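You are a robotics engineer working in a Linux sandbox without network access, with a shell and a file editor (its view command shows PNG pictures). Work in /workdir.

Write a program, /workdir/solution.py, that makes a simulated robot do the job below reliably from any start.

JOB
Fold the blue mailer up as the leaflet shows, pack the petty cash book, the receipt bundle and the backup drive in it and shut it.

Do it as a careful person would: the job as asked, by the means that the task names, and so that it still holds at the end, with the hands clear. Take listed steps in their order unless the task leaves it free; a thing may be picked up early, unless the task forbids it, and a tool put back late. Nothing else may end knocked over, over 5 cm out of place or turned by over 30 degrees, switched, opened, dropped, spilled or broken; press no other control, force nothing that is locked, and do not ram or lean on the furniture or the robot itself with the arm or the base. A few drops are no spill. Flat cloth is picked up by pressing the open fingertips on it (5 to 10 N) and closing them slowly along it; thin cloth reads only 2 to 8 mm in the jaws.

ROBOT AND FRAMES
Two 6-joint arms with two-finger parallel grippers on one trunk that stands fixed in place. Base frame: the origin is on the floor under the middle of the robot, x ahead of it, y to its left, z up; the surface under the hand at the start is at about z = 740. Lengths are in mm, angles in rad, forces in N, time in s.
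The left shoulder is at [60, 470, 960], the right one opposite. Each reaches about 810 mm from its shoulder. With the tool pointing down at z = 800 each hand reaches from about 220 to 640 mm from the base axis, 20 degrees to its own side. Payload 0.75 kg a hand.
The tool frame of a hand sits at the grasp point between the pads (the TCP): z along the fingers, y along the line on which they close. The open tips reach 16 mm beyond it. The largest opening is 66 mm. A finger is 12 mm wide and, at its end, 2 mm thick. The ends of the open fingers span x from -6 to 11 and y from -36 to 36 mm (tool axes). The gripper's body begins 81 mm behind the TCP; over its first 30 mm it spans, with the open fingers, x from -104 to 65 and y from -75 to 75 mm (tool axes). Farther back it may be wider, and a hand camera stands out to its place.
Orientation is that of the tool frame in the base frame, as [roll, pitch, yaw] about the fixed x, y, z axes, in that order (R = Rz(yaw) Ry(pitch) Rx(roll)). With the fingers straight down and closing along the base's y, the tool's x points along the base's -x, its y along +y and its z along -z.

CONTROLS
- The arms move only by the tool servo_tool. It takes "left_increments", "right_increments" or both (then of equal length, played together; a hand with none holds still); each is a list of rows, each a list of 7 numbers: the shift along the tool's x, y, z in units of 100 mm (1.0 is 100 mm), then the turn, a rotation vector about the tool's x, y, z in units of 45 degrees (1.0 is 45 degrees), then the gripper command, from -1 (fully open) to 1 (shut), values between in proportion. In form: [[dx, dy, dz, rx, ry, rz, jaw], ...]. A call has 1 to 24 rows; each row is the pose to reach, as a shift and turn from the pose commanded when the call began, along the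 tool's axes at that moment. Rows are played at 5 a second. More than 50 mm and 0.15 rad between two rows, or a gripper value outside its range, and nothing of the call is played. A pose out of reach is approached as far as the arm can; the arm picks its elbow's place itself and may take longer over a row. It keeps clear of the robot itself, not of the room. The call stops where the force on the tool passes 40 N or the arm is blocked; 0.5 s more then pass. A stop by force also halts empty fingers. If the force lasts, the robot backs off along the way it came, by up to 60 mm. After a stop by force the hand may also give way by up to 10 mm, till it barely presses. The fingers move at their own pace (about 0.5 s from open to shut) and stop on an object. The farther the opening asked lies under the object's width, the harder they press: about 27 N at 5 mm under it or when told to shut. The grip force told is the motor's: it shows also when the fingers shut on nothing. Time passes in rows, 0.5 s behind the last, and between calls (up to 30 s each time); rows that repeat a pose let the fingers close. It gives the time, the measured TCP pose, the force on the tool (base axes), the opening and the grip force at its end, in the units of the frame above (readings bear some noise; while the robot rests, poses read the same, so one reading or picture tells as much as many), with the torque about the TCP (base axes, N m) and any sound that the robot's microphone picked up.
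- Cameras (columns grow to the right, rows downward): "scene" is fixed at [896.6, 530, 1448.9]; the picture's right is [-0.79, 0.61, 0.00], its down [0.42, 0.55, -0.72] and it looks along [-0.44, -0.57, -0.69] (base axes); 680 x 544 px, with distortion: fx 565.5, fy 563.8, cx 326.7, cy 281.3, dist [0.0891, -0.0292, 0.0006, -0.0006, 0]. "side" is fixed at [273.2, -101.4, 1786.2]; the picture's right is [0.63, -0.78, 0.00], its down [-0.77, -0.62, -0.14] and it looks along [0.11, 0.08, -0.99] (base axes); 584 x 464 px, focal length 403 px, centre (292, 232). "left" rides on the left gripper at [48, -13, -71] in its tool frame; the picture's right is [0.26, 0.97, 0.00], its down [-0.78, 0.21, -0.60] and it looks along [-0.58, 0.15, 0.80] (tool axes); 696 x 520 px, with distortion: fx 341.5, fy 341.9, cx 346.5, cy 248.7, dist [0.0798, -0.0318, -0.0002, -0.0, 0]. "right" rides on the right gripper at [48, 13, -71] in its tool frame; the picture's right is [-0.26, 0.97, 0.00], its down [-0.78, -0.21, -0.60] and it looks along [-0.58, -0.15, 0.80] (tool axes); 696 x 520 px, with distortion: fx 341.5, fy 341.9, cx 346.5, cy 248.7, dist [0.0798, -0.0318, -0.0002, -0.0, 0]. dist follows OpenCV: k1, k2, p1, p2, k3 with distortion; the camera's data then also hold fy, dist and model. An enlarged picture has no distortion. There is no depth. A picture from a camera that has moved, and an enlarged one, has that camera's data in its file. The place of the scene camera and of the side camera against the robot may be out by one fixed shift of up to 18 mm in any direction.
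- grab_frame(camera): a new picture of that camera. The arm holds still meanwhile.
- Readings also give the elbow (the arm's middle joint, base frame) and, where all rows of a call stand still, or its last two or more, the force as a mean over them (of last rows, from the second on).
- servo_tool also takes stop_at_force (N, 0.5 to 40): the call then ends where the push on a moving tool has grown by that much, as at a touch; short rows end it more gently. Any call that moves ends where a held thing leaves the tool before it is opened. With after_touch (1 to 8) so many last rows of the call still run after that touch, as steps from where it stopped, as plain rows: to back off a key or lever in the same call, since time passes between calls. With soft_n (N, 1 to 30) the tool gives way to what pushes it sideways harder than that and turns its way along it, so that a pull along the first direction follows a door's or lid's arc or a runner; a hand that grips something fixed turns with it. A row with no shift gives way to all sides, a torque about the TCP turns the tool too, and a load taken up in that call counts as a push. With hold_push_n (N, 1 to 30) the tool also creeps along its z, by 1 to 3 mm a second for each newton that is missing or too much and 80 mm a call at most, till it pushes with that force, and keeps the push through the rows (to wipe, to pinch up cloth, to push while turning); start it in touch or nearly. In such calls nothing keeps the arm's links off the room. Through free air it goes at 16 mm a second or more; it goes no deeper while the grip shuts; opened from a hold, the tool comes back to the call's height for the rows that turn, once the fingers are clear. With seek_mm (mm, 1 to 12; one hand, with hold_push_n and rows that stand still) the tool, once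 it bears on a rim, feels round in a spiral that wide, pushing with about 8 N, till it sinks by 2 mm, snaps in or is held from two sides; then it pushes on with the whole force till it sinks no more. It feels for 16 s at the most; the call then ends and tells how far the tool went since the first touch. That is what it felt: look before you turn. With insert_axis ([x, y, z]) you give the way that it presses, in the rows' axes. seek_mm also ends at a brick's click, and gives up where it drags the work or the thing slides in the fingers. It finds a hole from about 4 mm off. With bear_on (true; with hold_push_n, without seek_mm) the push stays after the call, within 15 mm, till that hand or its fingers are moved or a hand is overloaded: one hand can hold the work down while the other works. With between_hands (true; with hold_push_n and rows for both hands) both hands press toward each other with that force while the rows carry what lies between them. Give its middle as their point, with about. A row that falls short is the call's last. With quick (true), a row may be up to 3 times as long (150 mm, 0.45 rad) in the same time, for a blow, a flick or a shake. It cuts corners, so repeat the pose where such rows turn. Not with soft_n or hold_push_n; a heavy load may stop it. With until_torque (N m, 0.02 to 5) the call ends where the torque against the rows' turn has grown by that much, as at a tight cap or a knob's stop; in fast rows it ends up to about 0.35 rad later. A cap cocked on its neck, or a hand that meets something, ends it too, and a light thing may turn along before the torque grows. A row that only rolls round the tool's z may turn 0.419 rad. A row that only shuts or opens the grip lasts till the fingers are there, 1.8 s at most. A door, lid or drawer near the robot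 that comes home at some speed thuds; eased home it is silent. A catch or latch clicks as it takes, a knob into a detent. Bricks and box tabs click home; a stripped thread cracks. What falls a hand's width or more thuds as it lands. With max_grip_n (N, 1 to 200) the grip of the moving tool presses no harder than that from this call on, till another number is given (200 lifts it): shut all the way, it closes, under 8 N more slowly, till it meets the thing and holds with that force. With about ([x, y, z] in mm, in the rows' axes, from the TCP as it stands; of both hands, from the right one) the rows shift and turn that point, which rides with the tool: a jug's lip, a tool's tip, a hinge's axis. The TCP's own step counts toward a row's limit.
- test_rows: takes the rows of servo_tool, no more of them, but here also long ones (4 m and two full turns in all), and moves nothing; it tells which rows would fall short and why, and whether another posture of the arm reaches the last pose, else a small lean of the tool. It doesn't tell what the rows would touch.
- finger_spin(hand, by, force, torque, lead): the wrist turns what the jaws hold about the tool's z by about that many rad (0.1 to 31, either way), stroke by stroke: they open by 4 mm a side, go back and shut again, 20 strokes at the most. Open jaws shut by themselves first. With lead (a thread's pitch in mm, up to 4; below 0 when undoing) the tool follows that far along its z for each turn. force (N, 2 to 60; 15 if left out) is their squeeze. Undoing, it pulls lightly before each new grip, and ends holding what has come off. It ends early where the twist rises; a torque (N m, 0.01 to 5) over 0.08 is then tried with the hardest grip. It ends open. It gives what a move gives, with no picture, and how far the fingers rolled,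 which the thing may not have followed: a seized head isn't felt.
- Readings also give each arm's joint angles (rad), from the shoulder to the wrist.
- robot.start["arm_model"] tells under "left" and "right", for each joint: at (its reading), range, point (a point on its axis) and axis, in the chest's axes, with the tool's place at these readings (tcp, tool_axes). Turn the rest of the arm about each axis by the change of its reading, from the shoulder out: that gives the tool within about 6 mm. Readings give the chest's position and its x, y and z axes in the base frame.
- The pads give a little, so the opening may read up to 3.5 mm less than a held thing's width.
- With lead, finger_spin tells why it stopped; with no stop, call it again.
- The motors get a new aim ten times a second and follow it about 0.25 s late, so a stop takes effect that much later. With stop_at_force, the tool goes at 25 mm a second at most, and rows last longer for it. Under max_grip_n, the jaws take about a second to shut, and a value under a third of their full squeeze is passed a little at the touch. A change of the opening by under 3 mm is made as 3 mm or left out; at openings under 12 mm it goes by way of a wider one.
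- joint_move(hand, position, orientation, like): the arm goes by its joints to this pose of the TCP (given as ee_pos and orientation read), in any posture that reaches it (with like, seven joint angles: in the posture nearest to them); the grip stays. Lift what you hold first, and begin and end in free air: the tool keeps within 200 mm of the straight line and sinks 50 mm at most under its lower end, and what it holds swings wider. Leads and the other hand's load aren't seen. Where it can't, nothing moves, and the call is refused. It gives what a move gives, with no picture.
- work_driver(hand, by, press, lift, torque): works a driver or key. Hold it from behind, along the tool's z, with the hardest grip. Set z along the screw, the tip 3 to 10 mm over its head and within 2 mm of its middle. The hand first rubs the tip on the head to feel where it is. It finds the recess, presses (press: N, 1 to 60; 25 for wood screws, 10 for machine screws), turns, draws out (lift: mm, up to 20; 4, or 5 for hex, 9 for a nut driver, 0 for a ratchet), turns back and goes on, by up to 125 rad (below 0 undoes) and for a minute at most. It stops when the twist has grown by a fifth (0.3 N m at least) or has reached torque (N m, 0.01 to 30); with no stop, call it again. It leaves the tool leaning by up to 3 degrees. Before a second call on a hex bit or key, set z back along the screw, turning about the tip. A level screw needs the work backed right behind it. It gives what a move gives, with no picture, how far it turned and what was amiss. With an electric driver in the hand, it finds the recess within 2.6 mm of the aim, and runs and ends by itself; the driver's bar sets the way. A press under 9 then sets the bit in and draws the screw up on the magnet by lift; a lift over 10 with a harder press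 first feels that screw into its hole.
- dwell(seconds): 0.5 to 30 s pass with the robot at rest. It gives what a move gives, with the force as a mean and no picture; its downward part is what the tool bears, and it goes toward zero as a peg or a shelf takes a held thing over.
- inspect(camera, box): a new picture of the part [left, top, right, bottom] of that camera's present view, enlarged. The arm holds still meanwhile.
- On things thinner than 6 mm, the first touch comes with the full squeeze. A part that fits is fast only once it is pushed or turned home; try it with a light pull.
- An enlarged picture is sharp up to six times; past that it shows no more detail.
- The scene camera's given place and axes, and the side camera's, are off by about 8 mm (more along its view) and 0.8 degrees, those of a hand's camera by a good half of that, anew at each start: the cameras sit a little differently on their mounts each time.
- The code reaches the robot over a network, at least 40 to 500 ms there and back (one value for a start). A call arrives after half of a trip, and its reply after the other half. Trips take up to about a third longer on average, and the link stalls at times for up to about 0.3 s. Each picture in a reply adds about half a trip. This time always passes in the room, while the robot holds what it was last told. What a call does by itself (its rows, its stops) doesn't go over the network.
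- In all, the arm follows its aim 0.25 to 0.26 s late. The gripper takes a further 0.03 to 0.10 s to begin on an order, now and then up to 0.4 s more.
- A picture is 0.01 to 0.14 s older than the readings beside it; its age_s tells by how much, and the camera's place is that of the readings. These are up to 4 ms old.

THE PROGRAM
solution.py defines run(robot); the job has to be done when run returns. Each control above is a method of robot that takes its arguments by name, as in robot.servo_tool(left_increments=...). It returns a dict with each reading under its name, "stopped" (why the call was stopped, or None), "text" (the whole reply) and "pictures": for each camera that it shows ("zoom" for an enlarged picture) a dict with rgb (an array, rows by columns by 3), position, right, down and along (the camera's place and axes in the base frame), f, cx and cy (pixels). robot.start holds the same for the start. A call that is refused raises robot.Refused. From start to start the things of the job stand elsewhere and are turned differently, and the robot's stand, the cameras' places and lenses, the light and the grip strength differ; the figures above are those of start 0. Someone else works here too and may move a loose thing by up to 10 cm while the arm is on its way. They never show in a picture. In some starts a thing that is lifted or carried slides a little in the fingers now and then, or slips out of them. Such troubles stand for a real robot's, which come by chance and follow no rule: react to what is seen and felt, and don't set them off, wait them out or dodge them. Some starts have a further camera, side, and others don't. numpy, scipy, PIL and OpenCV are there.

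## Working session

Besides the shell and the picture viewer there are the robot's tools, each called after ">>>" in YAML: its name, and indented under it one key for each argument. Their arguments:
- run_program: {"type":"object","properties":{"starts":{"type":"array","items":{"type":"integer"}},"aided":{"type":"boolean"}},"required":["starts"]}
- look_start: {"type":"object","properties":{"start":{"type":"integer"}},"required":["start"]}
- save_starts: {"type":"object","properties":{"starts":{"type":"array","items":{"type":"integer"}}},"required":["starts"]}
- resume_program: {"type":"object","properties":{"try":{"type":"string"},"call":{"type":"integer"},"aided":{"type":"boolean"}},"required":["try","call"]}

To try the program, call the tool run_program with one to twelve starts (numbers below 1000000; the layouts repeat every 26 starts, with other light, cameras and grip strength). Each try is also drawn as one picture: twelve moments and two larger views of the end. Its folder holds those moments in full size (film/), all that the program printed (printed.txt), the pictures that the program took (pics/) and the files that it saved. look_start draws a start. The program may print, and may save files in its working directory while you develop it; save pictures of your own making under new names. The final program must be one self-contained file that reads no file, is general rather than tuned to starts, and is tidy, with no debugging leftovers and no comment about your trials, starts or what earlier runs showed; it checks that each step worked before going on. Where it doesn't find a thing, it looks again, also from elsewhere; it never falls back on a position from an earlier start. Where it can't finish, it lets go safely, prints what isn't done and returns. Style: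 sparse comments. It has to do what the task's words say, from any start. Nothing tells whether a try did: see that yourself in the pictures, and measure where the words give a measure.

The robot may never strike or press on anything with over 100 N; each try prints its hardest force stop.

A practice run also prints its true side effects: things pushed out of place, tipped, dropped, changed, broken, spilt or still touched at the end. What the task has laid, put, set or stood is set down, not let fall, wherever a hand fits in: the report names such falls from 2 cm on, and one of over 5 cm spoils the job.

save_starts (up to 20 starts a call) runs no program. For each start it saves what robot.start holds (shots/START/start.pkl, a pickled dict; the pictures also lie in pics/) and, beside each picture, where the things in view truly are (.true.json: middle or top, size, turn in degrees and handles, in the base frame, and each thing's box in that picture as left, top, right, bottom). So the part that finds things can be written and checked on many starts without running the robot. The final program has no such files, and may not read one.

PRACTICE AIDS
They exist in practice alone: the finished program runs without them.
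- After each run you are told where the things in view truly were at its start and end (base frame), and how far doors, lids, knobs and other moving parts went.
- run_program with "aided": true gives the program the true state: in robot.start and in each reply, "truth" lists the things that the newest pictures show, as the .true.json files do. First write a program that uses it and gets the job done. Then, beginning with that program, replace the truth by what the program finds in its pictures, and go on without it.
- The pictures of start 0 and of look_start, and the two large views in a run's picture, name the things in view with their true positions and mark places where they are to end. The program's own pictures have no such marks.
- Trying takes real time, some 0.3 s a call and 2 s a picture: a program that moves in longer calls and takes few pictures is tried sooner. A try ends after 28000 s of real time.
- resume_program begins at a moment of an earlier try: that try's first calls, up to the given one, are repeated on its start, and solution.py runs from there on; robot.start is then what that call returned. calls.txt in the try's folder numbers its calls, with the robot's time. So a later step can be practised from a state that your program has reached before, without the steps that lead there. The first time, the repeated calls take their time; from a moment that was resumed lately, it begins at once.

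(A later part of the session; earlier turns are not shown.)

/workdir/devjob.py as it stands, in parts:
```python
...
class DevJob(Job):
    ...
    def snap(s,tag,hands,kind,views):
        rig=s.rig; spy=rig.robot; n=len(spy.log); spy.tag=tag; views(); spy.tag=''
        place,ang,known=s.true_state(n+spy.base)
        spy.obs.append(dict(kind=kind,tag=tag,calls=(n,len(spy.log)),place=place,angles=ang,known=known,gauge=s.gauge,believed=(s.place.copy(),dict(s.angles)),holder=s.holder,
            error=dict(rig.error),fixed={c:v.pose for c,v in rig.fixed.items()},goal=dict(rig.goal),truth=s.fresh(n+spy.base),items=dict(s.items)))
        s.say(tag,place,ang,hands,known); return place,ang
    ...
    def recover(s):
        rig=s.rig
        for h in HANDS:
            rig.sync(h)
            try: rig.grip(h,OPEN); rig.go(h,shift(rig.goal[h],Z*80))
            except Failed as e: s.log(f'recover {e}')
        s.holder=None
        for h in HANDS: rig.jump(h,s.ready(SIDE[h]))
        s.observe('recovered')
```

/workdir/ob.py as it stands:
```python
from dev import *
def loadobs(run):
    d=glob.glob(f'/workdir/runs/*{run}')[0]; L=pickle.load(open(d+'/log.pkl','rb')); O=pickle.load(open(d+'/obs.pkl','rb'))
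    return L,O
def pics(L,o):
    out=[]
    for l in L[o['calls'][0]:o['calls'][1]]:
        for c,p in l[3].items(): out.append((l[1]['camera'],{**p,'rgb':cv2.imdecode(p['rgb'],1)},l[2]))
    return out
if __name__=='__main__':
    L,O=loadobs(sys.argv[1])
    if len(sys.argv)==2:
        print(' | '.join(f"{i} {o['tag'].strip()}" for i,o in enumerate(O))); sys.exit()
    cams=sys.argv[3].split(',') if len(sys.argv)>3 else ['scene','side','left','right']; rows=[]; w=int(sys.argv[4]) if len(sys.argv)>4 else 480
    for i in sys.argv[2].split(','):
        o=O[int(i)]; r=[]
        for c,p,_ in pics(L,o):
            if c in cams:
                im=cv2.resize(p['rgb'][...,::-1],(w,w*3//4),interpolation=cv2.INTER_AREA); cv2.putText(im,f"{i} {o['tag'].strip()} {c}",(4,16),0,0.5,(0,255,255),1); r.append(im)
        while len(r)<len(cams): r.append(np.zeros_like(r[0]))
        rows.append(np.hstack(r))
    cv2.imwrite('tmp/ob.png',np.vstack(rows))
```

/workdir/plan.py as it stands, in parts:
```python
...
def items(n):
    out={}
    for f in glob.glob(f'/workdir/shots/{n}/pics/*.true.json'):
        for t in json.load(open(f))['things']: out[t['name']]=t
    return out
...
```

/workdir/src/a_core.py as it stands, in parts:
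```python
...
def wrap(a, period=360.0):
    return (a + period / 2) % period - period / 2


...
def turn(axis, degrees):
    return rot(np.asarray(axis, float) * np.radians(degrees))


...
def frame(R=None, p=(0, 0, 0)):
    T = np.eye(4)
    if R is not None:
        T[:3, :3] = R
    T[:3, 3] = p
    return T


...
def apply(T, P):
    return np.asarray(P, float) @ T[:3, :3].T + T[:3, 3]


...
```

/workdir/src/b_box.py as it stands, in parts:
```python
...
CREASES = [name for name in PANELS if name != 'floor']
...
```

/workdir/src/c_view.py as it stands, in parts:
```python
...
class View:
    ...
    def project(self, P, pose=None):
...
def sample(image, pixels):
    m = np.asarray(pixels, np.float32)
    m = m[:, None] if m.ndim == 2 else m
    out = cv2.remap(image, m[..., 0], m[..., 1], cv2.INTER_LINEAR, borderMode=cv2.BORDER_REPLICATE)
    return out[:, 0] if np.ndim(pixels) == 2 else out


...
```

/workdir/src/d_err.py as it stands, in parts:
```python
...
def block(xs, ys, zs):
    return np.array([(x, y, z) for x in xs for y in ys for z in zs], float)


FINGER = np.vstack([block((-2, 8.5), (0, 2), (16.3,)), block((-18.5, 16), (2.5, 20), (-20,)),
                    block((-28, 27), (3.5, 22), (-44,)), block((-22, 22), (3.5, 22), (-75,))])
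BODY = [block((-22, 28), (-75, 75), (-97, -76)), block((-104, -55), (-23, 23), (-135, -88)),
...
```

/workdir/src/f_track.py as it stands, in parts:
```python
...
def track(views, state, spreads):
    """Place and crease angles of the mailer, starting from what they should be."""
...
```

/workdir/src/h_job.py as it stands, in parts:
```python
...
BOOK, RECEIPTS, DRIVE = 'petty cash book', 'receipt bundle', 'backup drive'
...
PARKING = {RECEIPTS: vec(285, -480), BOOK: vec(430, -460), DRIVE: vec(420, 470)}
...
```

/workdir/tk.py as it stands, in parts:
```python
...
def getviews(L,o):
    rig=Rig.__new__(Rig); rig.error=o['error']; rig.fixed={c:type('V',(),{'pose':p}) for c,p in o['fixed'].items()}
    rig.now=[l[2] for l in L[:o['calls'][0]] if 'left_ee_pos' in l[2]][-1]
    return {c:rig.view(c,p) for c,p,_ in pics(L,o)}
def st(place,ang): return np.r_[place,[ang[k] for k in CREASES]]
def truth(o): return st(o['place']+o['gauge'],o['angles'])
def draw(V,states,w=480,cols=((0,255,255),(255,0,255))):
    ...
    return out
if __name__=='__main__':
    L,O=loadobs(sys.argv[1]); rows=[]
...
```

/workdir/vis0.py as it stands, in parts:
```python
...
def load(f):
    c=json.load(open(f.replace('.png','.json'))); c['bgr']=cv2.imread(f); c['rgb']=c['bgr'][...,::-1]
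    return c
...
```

View /workdir/tmp/ob.png

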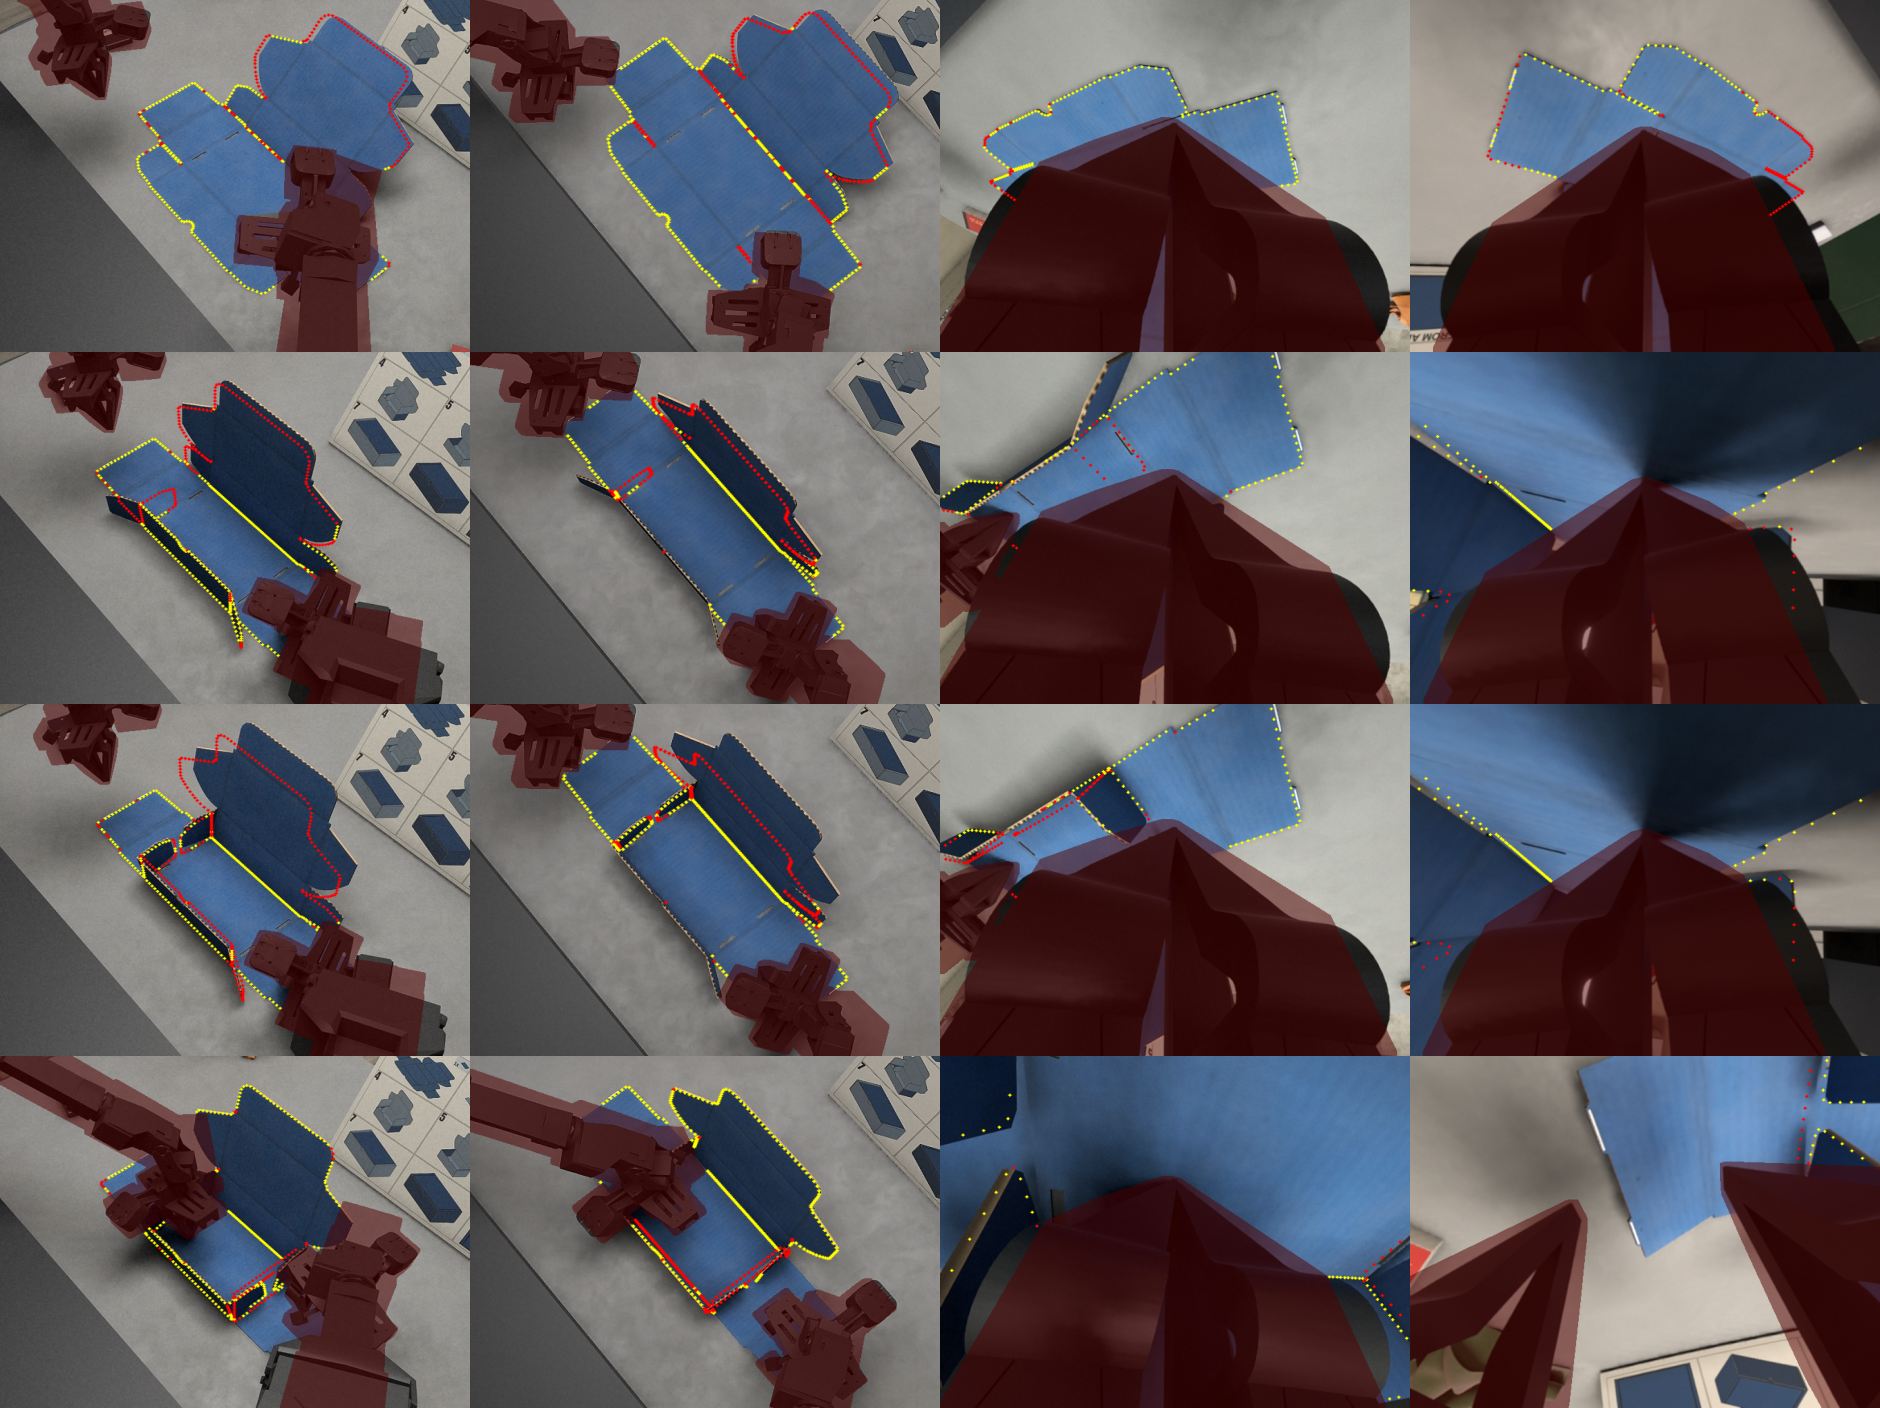

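```bash
cd /workdir; sed -i 's/angles=ang,known/angles=dict(ang),known/' devjob.py
python3 - <<'E'
p='/workdir/src/d_err.py'; s=open(p).read()
s=s.replace("block((-28, 27), (3.5, 22), (-44,)), block((-22, 22), (3.5, 22), (-75,))])","block((-28, 27), (3.5, 25), (-44,)), block((-22, 24), (3.5, 25), (-75,))])")
open(p,'w').write(s)
p='/workdir/tk.py'; s=open(p).read()
s=s.replace("def truth(o): return st(o['place']+o['gauge'],o['angles'])","""TN={'front wall':'front','back wall':'back','lid':'lid','tuck flap':'tuck',**{f'{a} {b}':c+a[0].upper() for a in('left','right') for b,c in(('back ear','earB'),('front ear','earF'),('lid wing','wing'),('outer wall','outer'),('wall top','top'),('inner wall','inner'))}}
def truth(o): return st(o['place']+o['gauge'],{**o['believed'][1],**{TN[k]:t['now'] for k,t in o['truth'].items() if k in TN}})""")
open(p,'w').write(s)
E
cat > tk2.py <<'E'
from tk import *
from multiprocessing import Pool
CAMS=(sys.argv[2] if len(sys.argv)>2 else 'scene,side,left,right').split(',')
def one(run):
    L,O=loadobs(run); out=[]; prev=None
    for i,o in enumerate(O):
        if o['kind']!='observe': continue
        tr=truth(o); b=st(*o['believed']); known=np.r_[[1,1,1],[k in o['known'] for k in CREASES]]>0
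        if o['tag'] in('cal','recovered') or not any('left_ee_pos' in l[2] for l in L[:o['calls'][0]]): continue
        V={c:v for c,v in getviews(L,o).items() if c in CAMS}
        rng=np.random.default_rng(i); sp=np.r_[3,3,1,np.full(16,2.)]
        d=np.abs(tr-b)
        if d[:2].max()>5 or d[2]>1.5: b[:3]=tr[:3]+rng.normal(size=3)*(8,8,2.5); sp[:3]=10,10,4
        for k in range(3,19):
            if d[k]>3 or abs(tr[k])>3: sp[k]=6
            if d[k]>8: sp[k]=15
            if CREASES[k-3][:3]=='top': sp[k]=3
        t=time.process_time(); s,sd,share=track(list(V.values()),b,sp); t=time.process_time()-t
        e=(s-tr)*known
        for k in('L','R'):
            a,c=3+CREASES.index('top'+k),3+CREASES.index('inner'+k)
            if known[a] and known[c]: e[c]+=e[a]
            e[a]=0
        out.append((run,i,o['tag'],e,sd,share,t,known,tr,b))
    return out
if __name__=='__main__':
    runs=[os.path.basename(d) for p in sys.argv[1].split(',') for d in sorted(glob.glob(f'runs/{p}*'))]
    R=sum(Pool(2).map(one,runs,1),[]); pickle.dump(R,open('tmp/tk2.pkl','wb'))
    E=np.array([r[3] for r in R]); N=['x','y','yaw']+CREASES
    print(len(R),'time',np.percentile([r[6] for r in R],[50,95]),'share',np.percentile([r[5] for r in R],[0,5,50]))
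    print(' '.join(f'{n}:{np.percentile(np.abs(E[:,k]),90):.1f}' for k,n in enumerate(N)))
    lim=np.r_[2,2,0.8,[2.5 if k in('front','back','lid') else 5 for k in CREASES]]; n=0
    for run,i,tag,e,sd,share,t,known,tr,b in R:
        bad=np.flatnonzero(np.abs(e)>lim)
        if len(bad):
            n+=1
            if n<45: print(run,i,tag,f'{share:.2f}',' '.join(f'{N[k]}:{e[k]:.1f}({sd[k]:.1f};t{tr[k]:.0f} b{b[k]:.0f})' for k in bad))
    print('bad',n)
E
time python3 tk2.py 036,043,045,047,049
```

```text
147 time [0.12 0.21] share [0.3  0.4  0.61]
x:1.0 y:1.3 yaw:0.2 front:1.0 back:0.7 lid:0.7 tuck:0.5 earBL:1.6 earFL:2.4 wingL:1.8 outerL:0.7 topL:0.0 innerL:1.0 earBR:2.7 earFR:2.6 wingR:0.9 outerR:0.8 topR:0.0 innerR:5.7
036_start13 31 the front wall 0.59 y:-2.2(0.7;t-9 b-7)
036_start15 10 pry 0.39 wingL:14.3(2.5;t12 b0)
036_start17 32 the front wall 0.68 earFR:10.0(5.9;t-26 b0)
036_start17 48 pry 0.73 innerR:-46.4(3.3;t6 b-0)
036_start17 53 rolled 0.61 innerR:69.5(2.6;t64 b90)
036_start2 26 the front wall 0.47 earFL:30.1(1.1;t-30 b0) earFR:43.3(3.0;t-31 b0)
036_start2 29 the back wall 0.61 earFL:15.9(5.7;t-30 b-30)
036_start2 42 pry 0.55 innerR:-33.6(3.6;t6 b-0)
036_start2 47 rolled 0.54 outerR:39.9(0.6;t38 b90) innerR:141.8(2.8;t50 b90)
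036_start3 20 pry 0.50 wingL:8.6(2.4;t11 b2)
036_start4 32 the front wall 0.67 earFL:11.8(1.2;t-12 b0) earFR:19.1(4.3;t-19 b0)
036_start4 35 the back wall 0.56 x:2.1(0.6;t399 b403) front:-2.5(0.7;t88 b88)
036_start4 48 pry 0.69 innerR:-34.8(3.7;t5 b-0)
036_start4 53 rolled 0.60 outerR:40.1(0.8;t43 b90) innerR:115.8(3.0;t66 b90)
043_start2 4 held floor 0.58 earBR:-5.2(1.0;t90 b85) innerR:5.7(2.8;t85 b90)
043_start2 5 pry 0.61 earBR:-6.1(1.1;t90 b90) earFR:-5.7(1.6;t90 b90) innerR:6.4(2.8;t85 b85)
043_start2 8 pry 0.59 earBR:-5.9(1.1;t90 b90) innerR:6.3(2.8;t85 b85)
045_start2 2 wings 0.62 earFR:-5.8(1.5;t90 b90) innerR:5.8(2.8;t85 b85)
045_start2 8 rolled 0.60 earFL:-7.8(1.4;t90 b85) earFR:-6.5(1.5;t90 b90) innerR:5.7(2.8;t85 b85)
045_start2 13 packed 0.62 earBL:6.9(1.4;t90 b86) earFL:-10.3(1.4;t90 b90) earBR:-5.4(0.9;t90 b90) innerR:6.7(2.4;t85 b85)
045_start2 18 packed 0.60 earBL:6.3(1.3;t90 b90) earFL:5.7(1.3;t90 b90) innerR:6.5(2.4;t85 b85)
045_start2 23 packed 0.63 innerR:5.4(2.6;t85 b85)
045_start2 26 wings 0.58 innerR:5.2(2.6;t85 b85)
045_start2 28 the wings 0.59 innerR:6.5(6.0;t85 b85)
047_start2 0 held wall 0.64 earFL:-6.8(1.3;t90 b90)
047_start2 6 tuck 0.54 lid:2.7(0.9;t18 b68) innerR:5.7(2.5;t85 b85)
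047_start2 8 shut 0.41 front:11.8(0.5;t90 b89) lid:82.4(0.7;t9 b90) tuck:11.2(6.0;t82 b90) earBL:-7.3(1.5;t90 b90) wingR:-12.1(0.8;t93 b93) innerR:5.9(6.0;t92 b85)
047_start2 9 later 0.52 front:14.3(0.6;t90 b90) innerR:5.5(2.6;t92 b92)
049_start2 0 held wall 0.62 y:-2.1(0.5;t6 b6)
049_start2 8 lid 0.71 earFL:5.4(1.7;t90 b90) wingR:-13.9(0.8;t93 b93) innerR:5.6(2.7;t85 b85)
049_start2 9 later 0.66 earFL:5.1(1.6;t90 b90) innerL:6.8(2.5;t87 b87) wingR:-17.1(0.7;t93 b93) innerR:5.6(2.4;t85 b85)
bad 31
real	0m12.341s
user	0m22.967s
sys	0m0.495s
```

```bash
cd /workdir; cat > tk3.py <<'E'
from tk import *
R=pickle.load(open('tmp/tk2.pkl','rb')); rows=[]
for a in sys.argv[1:]:
    run,i=a.split(':'); r=[r for r in R if r[0]==run and r[1]==int(i)][0]; L,O=loadobs(run); V=getviews(L,O[int(i)])
    print(a,{k:(round(t),round(t+e)) for k,t,e in zip(CREASES,r[8][3:],r[3][3:]) if abs(t)>2 or abs(e)>2})
    rows.append(np.hstack(draw(V,[r[8]+r[3],r[8]],470)))
cv2.imwrite('tmp/ob.png',np.vstack(rows))
E
python3 tk3.py 036_start15:10 036_start17:48 036_start3:20
```

```text
036_start15:10 {'wingL': (12, 26)}
036_start17:48 {'front': (81, 80), 'back': (77, 76), 'earBL': (87, 89), 'earFL': (85, 86), 'wingL': (18, 18), 'earBR': (84, 85), 'earFR': (87, 88), 'topR': (23, 23), 'innerR': (6, -41)}
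036_start3:20 {'wingL': (11, 20)}
```

View /workdir/tmp/ob.png

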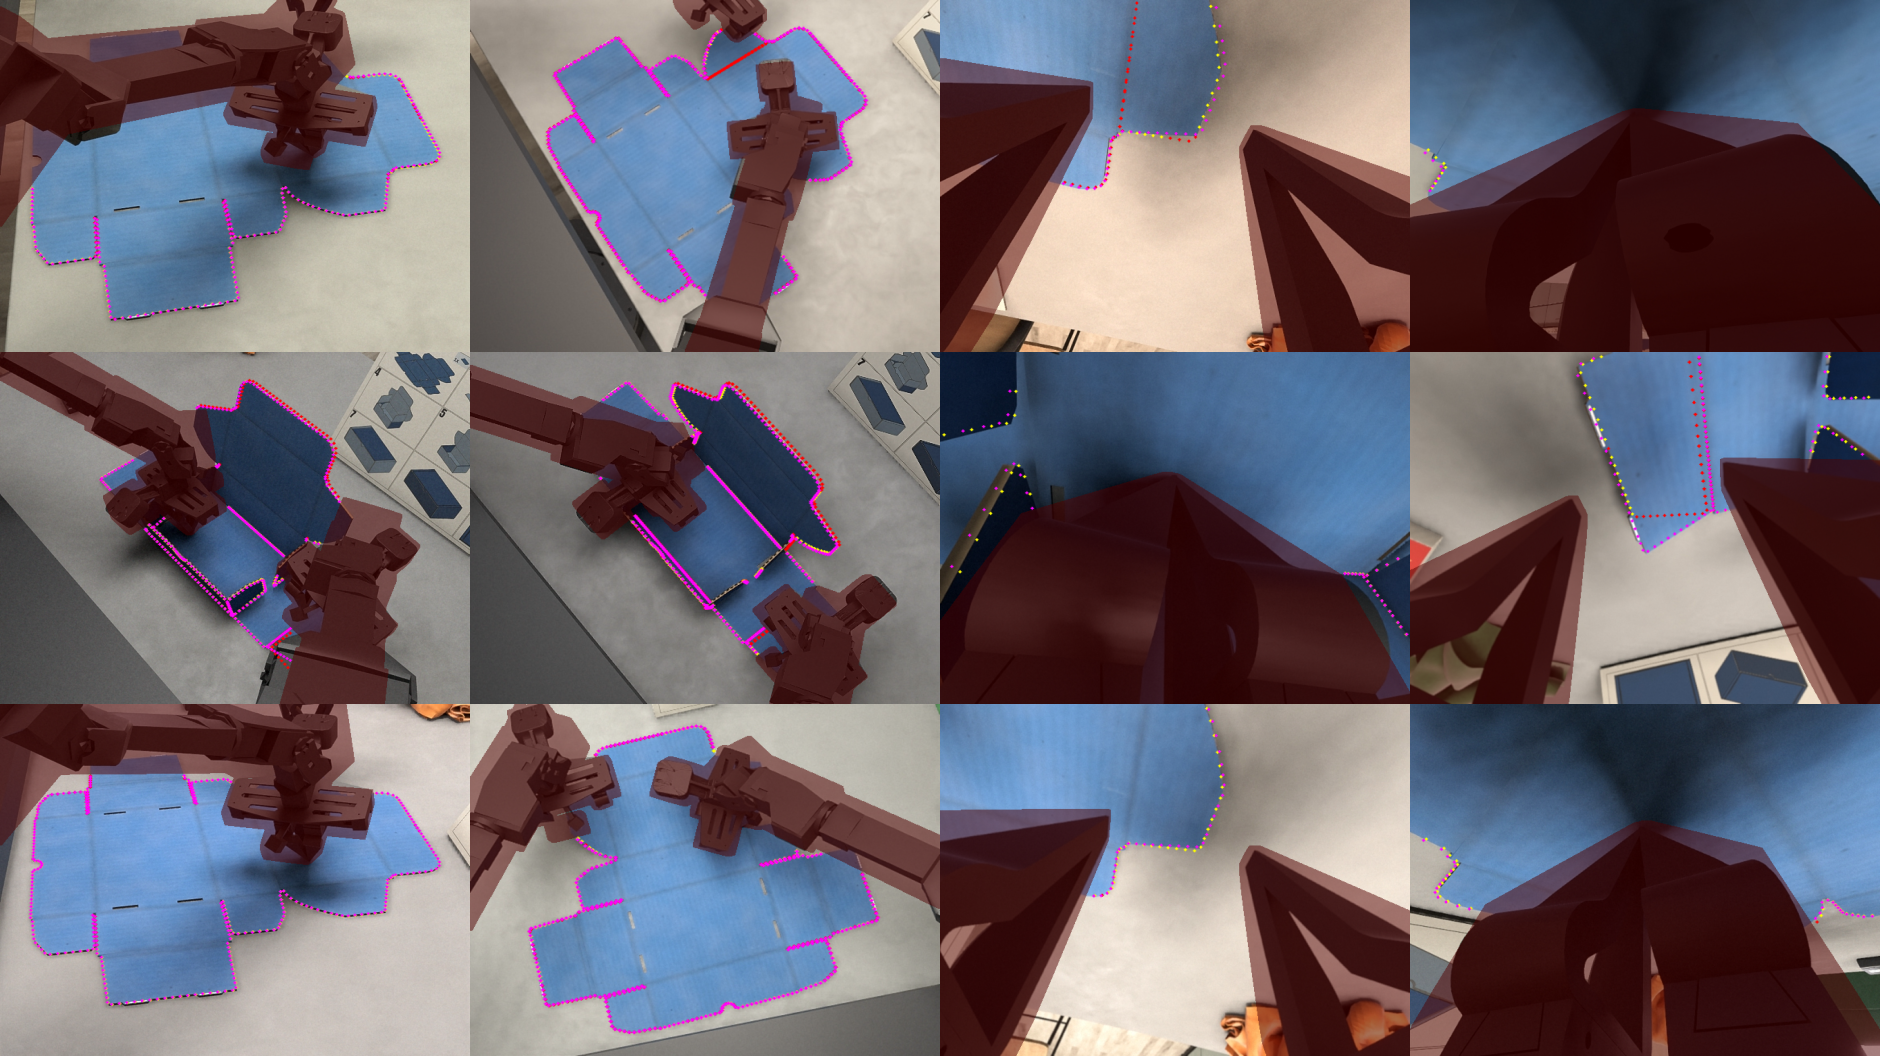

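```bash
cd /workdir; cat > it0.py <<'E'
from tk import *
rows=[]
for run in ['036_start0','036_start3','036_start13','036_start17']:
    L,O=loadobs(run); o=O[1]; V=getviews(L,o); r=[]
    for k in PARKING:
        t=[t for l in L[:o['calls'][1]] for t in l[2].get('truth') or [] if t['name']==k][-1]
        g=np.stack(np.meshgrid(np.arange(-80,80.),-np.arange(-50,50.)),-1); T=frame(turn(Z,t['yaw']+90),(*(t['centre'][:2]+o['gauge'][:2]),755))
        P=apply(T,np.pad(g,((0,0),(0,0),(0,1))))
        for c in('scene','side'): r.append(sample(V[c].rgb,V[c].project(P)))
    rows.append(np.hstack(r))
L,O=loadobs('045_start2'); r=[]
for i,k,h in((15,RECEIPTS,'right'),(10,BOOK,'right'),(20,DRIVE,'left')):
    o=O[i]; V=getviews(L,o); t=o['truth'][k]; T=frame(turn(Z,t['yaw']+90),(*(t['centre'][:2]+o['gauge'][:2]),755)); P=apply(T,np.pad(g,((0,0),(0,0),(0,1)))); print(k,t['size'])
    for c in('side',h): r.append(sample(V[c].rgb,V[c].project(P)))
rows.append(np.hstack(r))
cv2.imwrite('tmp/a.png',cv2.resize(np.vstack(rows)[...,::-1],None,fx=1.7,fy=1.7))
for n in range(20):
    o={}
    for f in glob.glob(f'shots/{n}/pics/*.true.json'):
        for t in json.load(open(f))['things']: o[t['name']]=t
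    print(n,*[f"{k[0]}({o[k]['centre'][0]:.0f},{o[k]['centre'][1]:.0f},{wrap(o[k]['yaw']+90,180):.0f})" for k in [*PARKING]], f"box({o['blue mailer']['centre'][0]:.0f},{o['blue mailer']['centre'][1]:.0f},{o['blue mailer']['yaw']+90:.0f})")
E
python3 it0.py
```

```text
receipt bundle [56.0, 115.0, 15.0]
petty cash book [56.0, 112.0, 15.0]
backup drive [54.0, 100.0, 15.0]
0 r(451,-220,-31) p(589,-198,-48) b(578,288,77) box(327,29,-4)
1 r(510,-216,-2) p(609,-90,-59) b(709,302,-47) box(332,81,19)
2 r(402,-329,-22) p(600,-235,-64) b(633,212,38) box(264,54,21)
3 r(436,-342,8) p(624,-259,-89) b(634,209,73) box(312,-55,33)
4 r(464,-291,1) p(635,-228,-84) b(544,246,-37) box(277,47,-22)
5 r(428,-277,74) p(609,-144,-8) b(646,255,-22) box(324,103,5)
6 r(449,-346,-64) p(575,-208,-10) b(613,220,-19) box(260,49,-9)
7 r(384,-266,-15) p(627,-167,53) b(598,283,-62) box(286,46,4)
8 r(483,-341,-37) p(626,-284,-16) b(607,218,-66) box(299,-71,31)
9 r(477,-342,-17) p(623,-263,-75) b(671,248,80) box(287,-29,15)
10 r(391,-398,44) p(646,-300,-89) b(626,164,-39) box(286,-62,-22)
11 r(498,-290,70) p(631,-244,13) b(634,226,85) box(298,-14,11)
12 r(415,-321,-42) p(638,-227,11) b(665,239,27) box(281,16,-13)
13 r(431,-443,-80) p(547,-309,10) b(618,174,70) box(284,-116,28)
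14 r(438,-347,82) p(569,-243,-17) b(656,234,58) box(278,-8,18)
15 r(517,-294,-65) p(694,-173,85) b(722,280,53) box(335,11,-2)
16 r(484,-442,83) p(659,-300,20) b(675,164,-69) box(310,-78,16)
17 r(398,-339,-82) p(562,-191,-38) b(611,273,57) box(295,22,27)
18 r(483,-248,-10) p(623,-174,-5) b(651,291,21) box(313,89,9)
19 r(429,-249,22) p(580,-102,76) b(629,355,-35) box(315,145,13)[ WARN:0@1.011] global loadsave.cpp:1063 imwrite_ Unsupported depth image for selected encoder is fallbacked to CV_8U.
```

View /workdir/tmp/a.png

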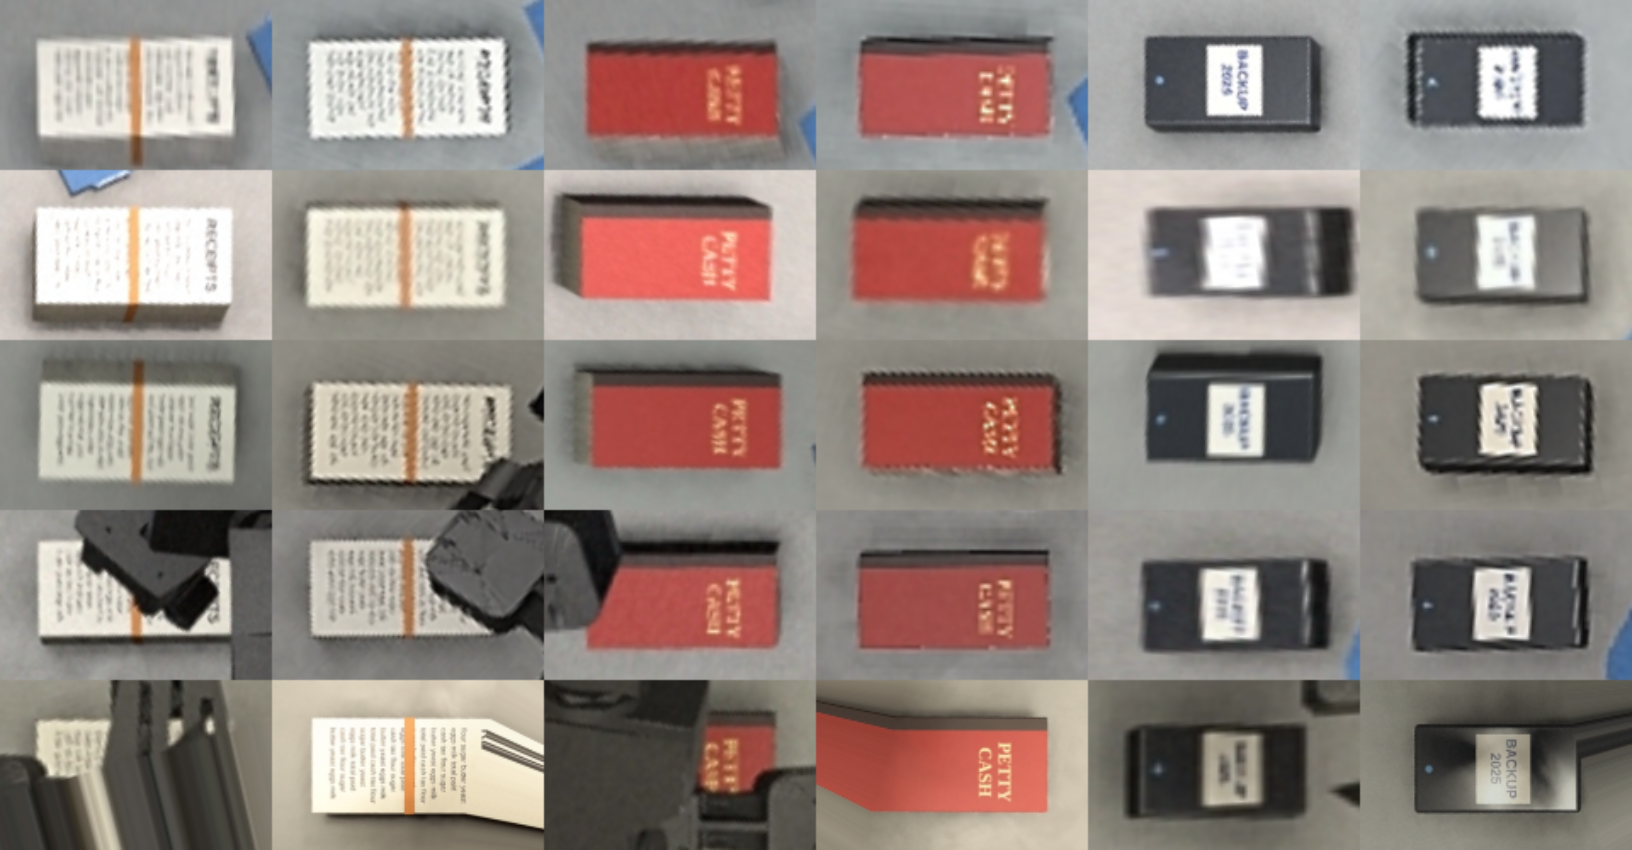

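```bash
cd /workdir; for s in 0 3 4 8 13 15 17; do echo "-- $s"; grep -E "^    r\[|cal|shift" runs/036_start$s/trace.txt | sed 's/\.0//g; s/, 748//g; s/ t0//g; s/, /,/g' | cut -c1-110 | uniq | tr '\n' ';' | tr -s ' '; echo; done; grep -il -E "someone|moved" runs/*/printed.txt runs/*/*.txt 2>/dev/null | head -3; ls runs/036_start0
```

```text
-- 0
67 cal [327 29 -4.3] ;MARK cal call 44; r[451,-220] 149 p[589,-198] 132 b[578,288] 77; r[289,-483] 115 p[589,-198] 132 b[424,468] 96; r[289,-483] 115 p[431,-462] 110 b[424,468] 96;MARK clear call 78;118 shift [327 29 -4.3] ;136 shift [330 17 0.2] ;333 shift [332 21 0] wingL=14;349 shift [397 1 -0.4] ;MARK pose2 call 231;MARK frontstart call 282;
-- 3
54 cal [312 -55 32.6] ;MARK cal call 44; r[436,-342] 8 p[624,-259] 91 b[634,209] 253; r[296,-468] -3 p[624,-259] 91 b[418,470] -83; r[296,-468] -3 p[428,-448] 89 b[418,470] -83;MARK clear call 78;92 shift [311 -55 32.4] ;110 shift [324 -1 7.9] ;122 shift [327 3 6.5] ;294 shift [330 12 5.5] wingL=15;307 shift [392 4 0.8] ;MARK pose2 call 263;MARK frontstart call 317;
-- 4
62 cal [277 47 -21.9] ;MARK cal call 44; r[464,-291] 1 p[635,-228] -84 b[544,246] -37; r[298,-482] -25 p[635,-228] -84 b[425,467] -13; r[298,-482] -25 p[439,-459] 259 b[425,467] -13;MARK clear call 77;106 shift [277 47 -21.9] ;127 shift [330 17 0.6] ;304 shift [332 20 1.2] wingL=15;319 shift [402 4 0.6] ;MARK pose2 call 229;MARK frontstart call 282;MARK front call 326;MARK walls call 343;MARK earsL call 373;MARK earsR call 415;MARK priedR call 446;
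-- 8
67 cal [299 -70 30.6] ;MARK cal call 44; r[483,-341] -37 p[626,-284] 164 b[607,218] 114; r[293,-481] -56 p[626,-284] 164 b[427,471] 138; r[293,-481] -56 p[436,-459] 148 b[427,471] 138;MARK clear call 78;118 shift [299 -70 30.6] ;141 shift [329 -8 8.5] ;158 shift [332 -3 6.8] ;FAIL walls t=173 Failed the blank could not be slid into place raise_walls:963 shift_blank:826;
-- 13
62 cal [284 -116 28.4] ;MARK cal call 44; r[431,-443] -80 p[547,-309] 190 b[618,174] 250; r[292,-480] 253 p[547,-309] 190 b[420,469] -88; r[292,-480] 253 p[452,-448] 190 b[420,469] -88;MARK clear call 77;106 shift [266 -111 21.3] ;129 shift [325 -7 8.6] ;144 shift [331 1 6.1] ;323 shift [333 6 4.8] wingL=16;339 shift [399 3 0.7] ;MARK pose2 call 241;MARK frontstart call 295;
-- 15
59 cal [335 11 -2.2] ;MARK cal call 44; r[517,-294] -65 p[694,-173] 265 b[722,280] 53; r[294,-477] -86 p[694,-173] 265 b[425,471] 70; r[294,-477] -86 p[435,-457] 252 b[425,471] 70;MARK clear call 78;105 shift [335 11 -2.2] ;121 shift [336 13 2.4] ;235 shift [339 15 2.1] wingL=15;249 shift [401 4 0.4] ;MARK pose2 call 182;MARK frontstart call 236;
-- 17
58 cal [295 22 27.5] ;MARK cal call 44; r[398,-339] -82 p[562,-191] 142 b[611,273] 237; r[289,-483] 263 p[562,-191] 142 b[424,467] 257; r[289,-483] 263 p[429,-463] 121 b[424,467] 257;MARK clear call 77;98 shift [295 22 27.5] ;117 shift [329 5 3.7] ;284 shift [331 9 2.7] wingL=15;299 shift [399 -3 -0.6] ;MARK pose2 call 231;MARK frontstart call 284;MARK front call 328;MARK walls call 345;MARK earsL call 375;MARK earsR call 417;MARK priedR call 448;
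calls.txt
ck_cal.pkl
ck_clear.pkl
ck_frontstart.pkl
ck_pose2.pkl
film
film.png
log.pkl
obs.pkl
pics
printed.txt
solution.py
trace.txt
```

```bash
cd /workdir; sed -n 12,70p runs/036_start4/trace.txt | cut -c1-150; grep -E "pry|pried|held \[" runs/036_start{0,3,13,15}/trace.txt | cut -c15-140 | grep -E "pried|wingL" | head -30
```

```text
    r[298.0, -482.0, 748.0] -25 t0 p[439.0, -459.0, 748.0] 259 t0 b[425.0, 467.0, 748.0] -13 t0
MARK clear call 77
== walls
106 shift [277 47 -21.9] 
127 shift [330 17 0.6] 
140 pry [332 18 0.8] 
157   pried [332 18 0.8]  |l m[-1  1 -1] F[-1  1 -4] w0
164   held [332 18 0.8]  |l m[0 0 3] F[ 1  0 -2] w0
168 pry [332 18 0.8] 
186   pried [332 18 0.8]  |l m[1 0 1] F[-2  2 -2] w0
193   held [332 18 0.8]  |l m[ 1 -1  4] F[ 3 -2 -2] w0
198 pry [332 18 0.8] 
218   pried [333 19 0.5] wingL=26 |l m[ 4 10 -4] F[-2  6 -4] w34
224   held [333 19 0.4] wingL=30 |l m[ 4  9 -1] F[ 1  4 -2] w34
229 pry [333 19 0.4] wingL=12
243 wing [333 20 0.4] 
272   caught [333 20 0.4] wingL=44 |l m[-1  0 -1] F[ 5 -1  0] w2
286   top [331 21 1.6] back=106 wingL=6 |l m[3 0 1] F[ 4 -1  5] w2
304 shift [332 20 1.2] wingL=15
319 shift [402 4 0.6] 
MARK pose2 call 229
332 pry [403 7 0.6] back=50
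354   pried [403 6 0.7] earFL=50 |l m[0 4 2] F[-2  6  0] w37
360   held [403 6 0.7] earFL=53 |l m[1 1 4] F[-2  4  2] w37
364 pry [403 6 0.7] earFL=27
378   caught [403 6 0.8] earFL=44 |l m[-1  0  1] F[-4  5  5] w2
388   top [403 6 0.7] front=63 earFL=56 |l m[1 0 2] F[-6  4  5] w2
MARK frontstart call 282
396 ear [403 6 0.8] front=34 earFL=31
406   flat [403 6 0.8] front=22 earFL=-2 |l m[ 1 -1  1] F[ 2 -1  4] w0
412 front [403 6 0.8] front=27 earFL=8
431   front held [403 6 0.6] front=150 earFL=-39 earFR=-39 |l m[-1 -3  3] F[-9  4  9] w66
441 the front wall [403 6 0.6] front=88 earFL=-12 earFR=-19
459 back [407 10 0.9] 
MARK front call 326
483   back held [404 10 1.8] back=147 earBL=-23 wingL=18 earBR=-26 |l m[7 0 9] F[11  0 16] w0
493 the back wall [403 10 2.2] earBR=-12
MARK walls call 343
== earsL
512   earFL held [403 10 2.2] front=83 back=86 earBL=-10 earFL=144 |l m[ 0  0 -1] F[1 0 2] w0
520 an ear [403 10 2.2] earFL=85
539   earBL held [403 10 2.1] back=78 earBL=146 |l m[ 1 -2  0] F[-4  1  2] w0
546 an ear [403 10 2.2] 
MARK earsL call 373
== earsR
564 held floor [403 10 2.2] earBL=86
584   earFR held [403 10 2.2] front=80 earFR=147 |r m[-1  1  2] F[ 4  3 -4] w0
592 an ear [403 10 2.3] earFR=87
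610   earBR held [403 10 2.2] earBR=147 |r m[1 3 3] F[ 1  0 -4] w0
618 an ear [403 10 2.3] 
MARK earsR call 415
== rollR
622 pry [403 10 2.3] earBR=87
644   pried [403 11 2.8] topR=38 innerR=16 |r m[ 2 -5 -1] F[-1 -4 -2] w48
650   held [403 11 2.8] topR=47 |r m[ 3 -2  2] F[4 0 0] w44
655 pry [403 11 2.8] topR=21 innerR=5
MARK priedR call 446
671   roll [403 11 2.9] outerR=68 topR=49 innerR=14 |r m[3 0 2] F[-3 -4  4] w52
676   roll [403 11 2.7] earBR=97 earFR=97 outerR=91 topR=53 innerR=64 |r m[3 0 4] F[-3 -5  4] w53
0/trace.txt:169   pried [332 19 0.2]  |l m[ 0  1 -1] F[-1  2 -3] w17
0/trace.txt:204   pried [333 19 -0.2]  |l m[1 0 3] F[-1  2 -3] w0
0/trace.txt:237   pried [333 20 -0.3] wingL=24 |l m[ 2 11 -6] F[ 0  4 -4] w34
0/trace.txt:244   held [333 20 -0.5] wingL=28 |l m[ 3  9 -2] F[ 2  2 -3] w34
0/trace.txt:250 pry [333 20 -0.5] wingL=11
0/trace.txt:387   pried [398 3 -0.3] earFL=48 |l m[-1  5  0] F[-3  8  0] w39
3/trace.txt:146   pried [329 5 6.2]  |l m[ 1 -1  2] F[ 0  0 -3] w20
3/trace.txt:171   pried [331 6 5.2]  |l m[1 0 1] F[ 0  0 -3] w12
3/trace.txt:196   pried [331 8 4.6]  |l m[0 0 2] F[ 4 -2 -3] w13
3/trace.txt:221   pried [332 9 4.0] wingL=26 |l m[ 1  8 -5] F[-3  5 -4] w35
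3/trace.txt:226   held [332 9 3.8] wingL=30 |l m[ 2  6 -2] F[ 1  1 -3] w35
3/trace.txt:229 pry [333 9 3.8] wingL=11
3/trace.txt:336   pried [393 4 1.0] earFL=48 |l m[0 5 1] F[-3  7  1] w37
13/trace.txt:175   pried [332 2 5.8]  |l m[0 0 1] F[ 4 -3 -2] w17
13/trace.txt:207   pried [332 3 5.2] wingL=3 |l m[ 1 -1  3] F[ 2  0 -2] w22
13/trace.txt:236   pried [333 4 4.8] wingL=28 |l m[ 1  7 -4] F[-1  4 -4] w38
13/trace.txt:242   held [333 4 4.8] wingL=32 |l m[ 2  5 -1] F[-2  3 -2] w39
13/trace.txt:247 pry [333 4 4.8] wingL=13
13/trace.txt:374   pried [400 5 0.7] earFL=50 |l m[1 3 1] F[-1  5 -1] w41
15/trace.txt:151   pried [339 16 2.1] wingL=27 |l m[ 3 10 -4] F[ 1  4 -6] w32
15/trace.txt:157   held [339 16 2.1] wingL=12 |l m[2 6 0] F[ 1  0 -3] w31
15/trace.txt:282   pried [403 5 0.5] earFL=47 |l m[-1  5  0] F[-5 10  4] w44
```

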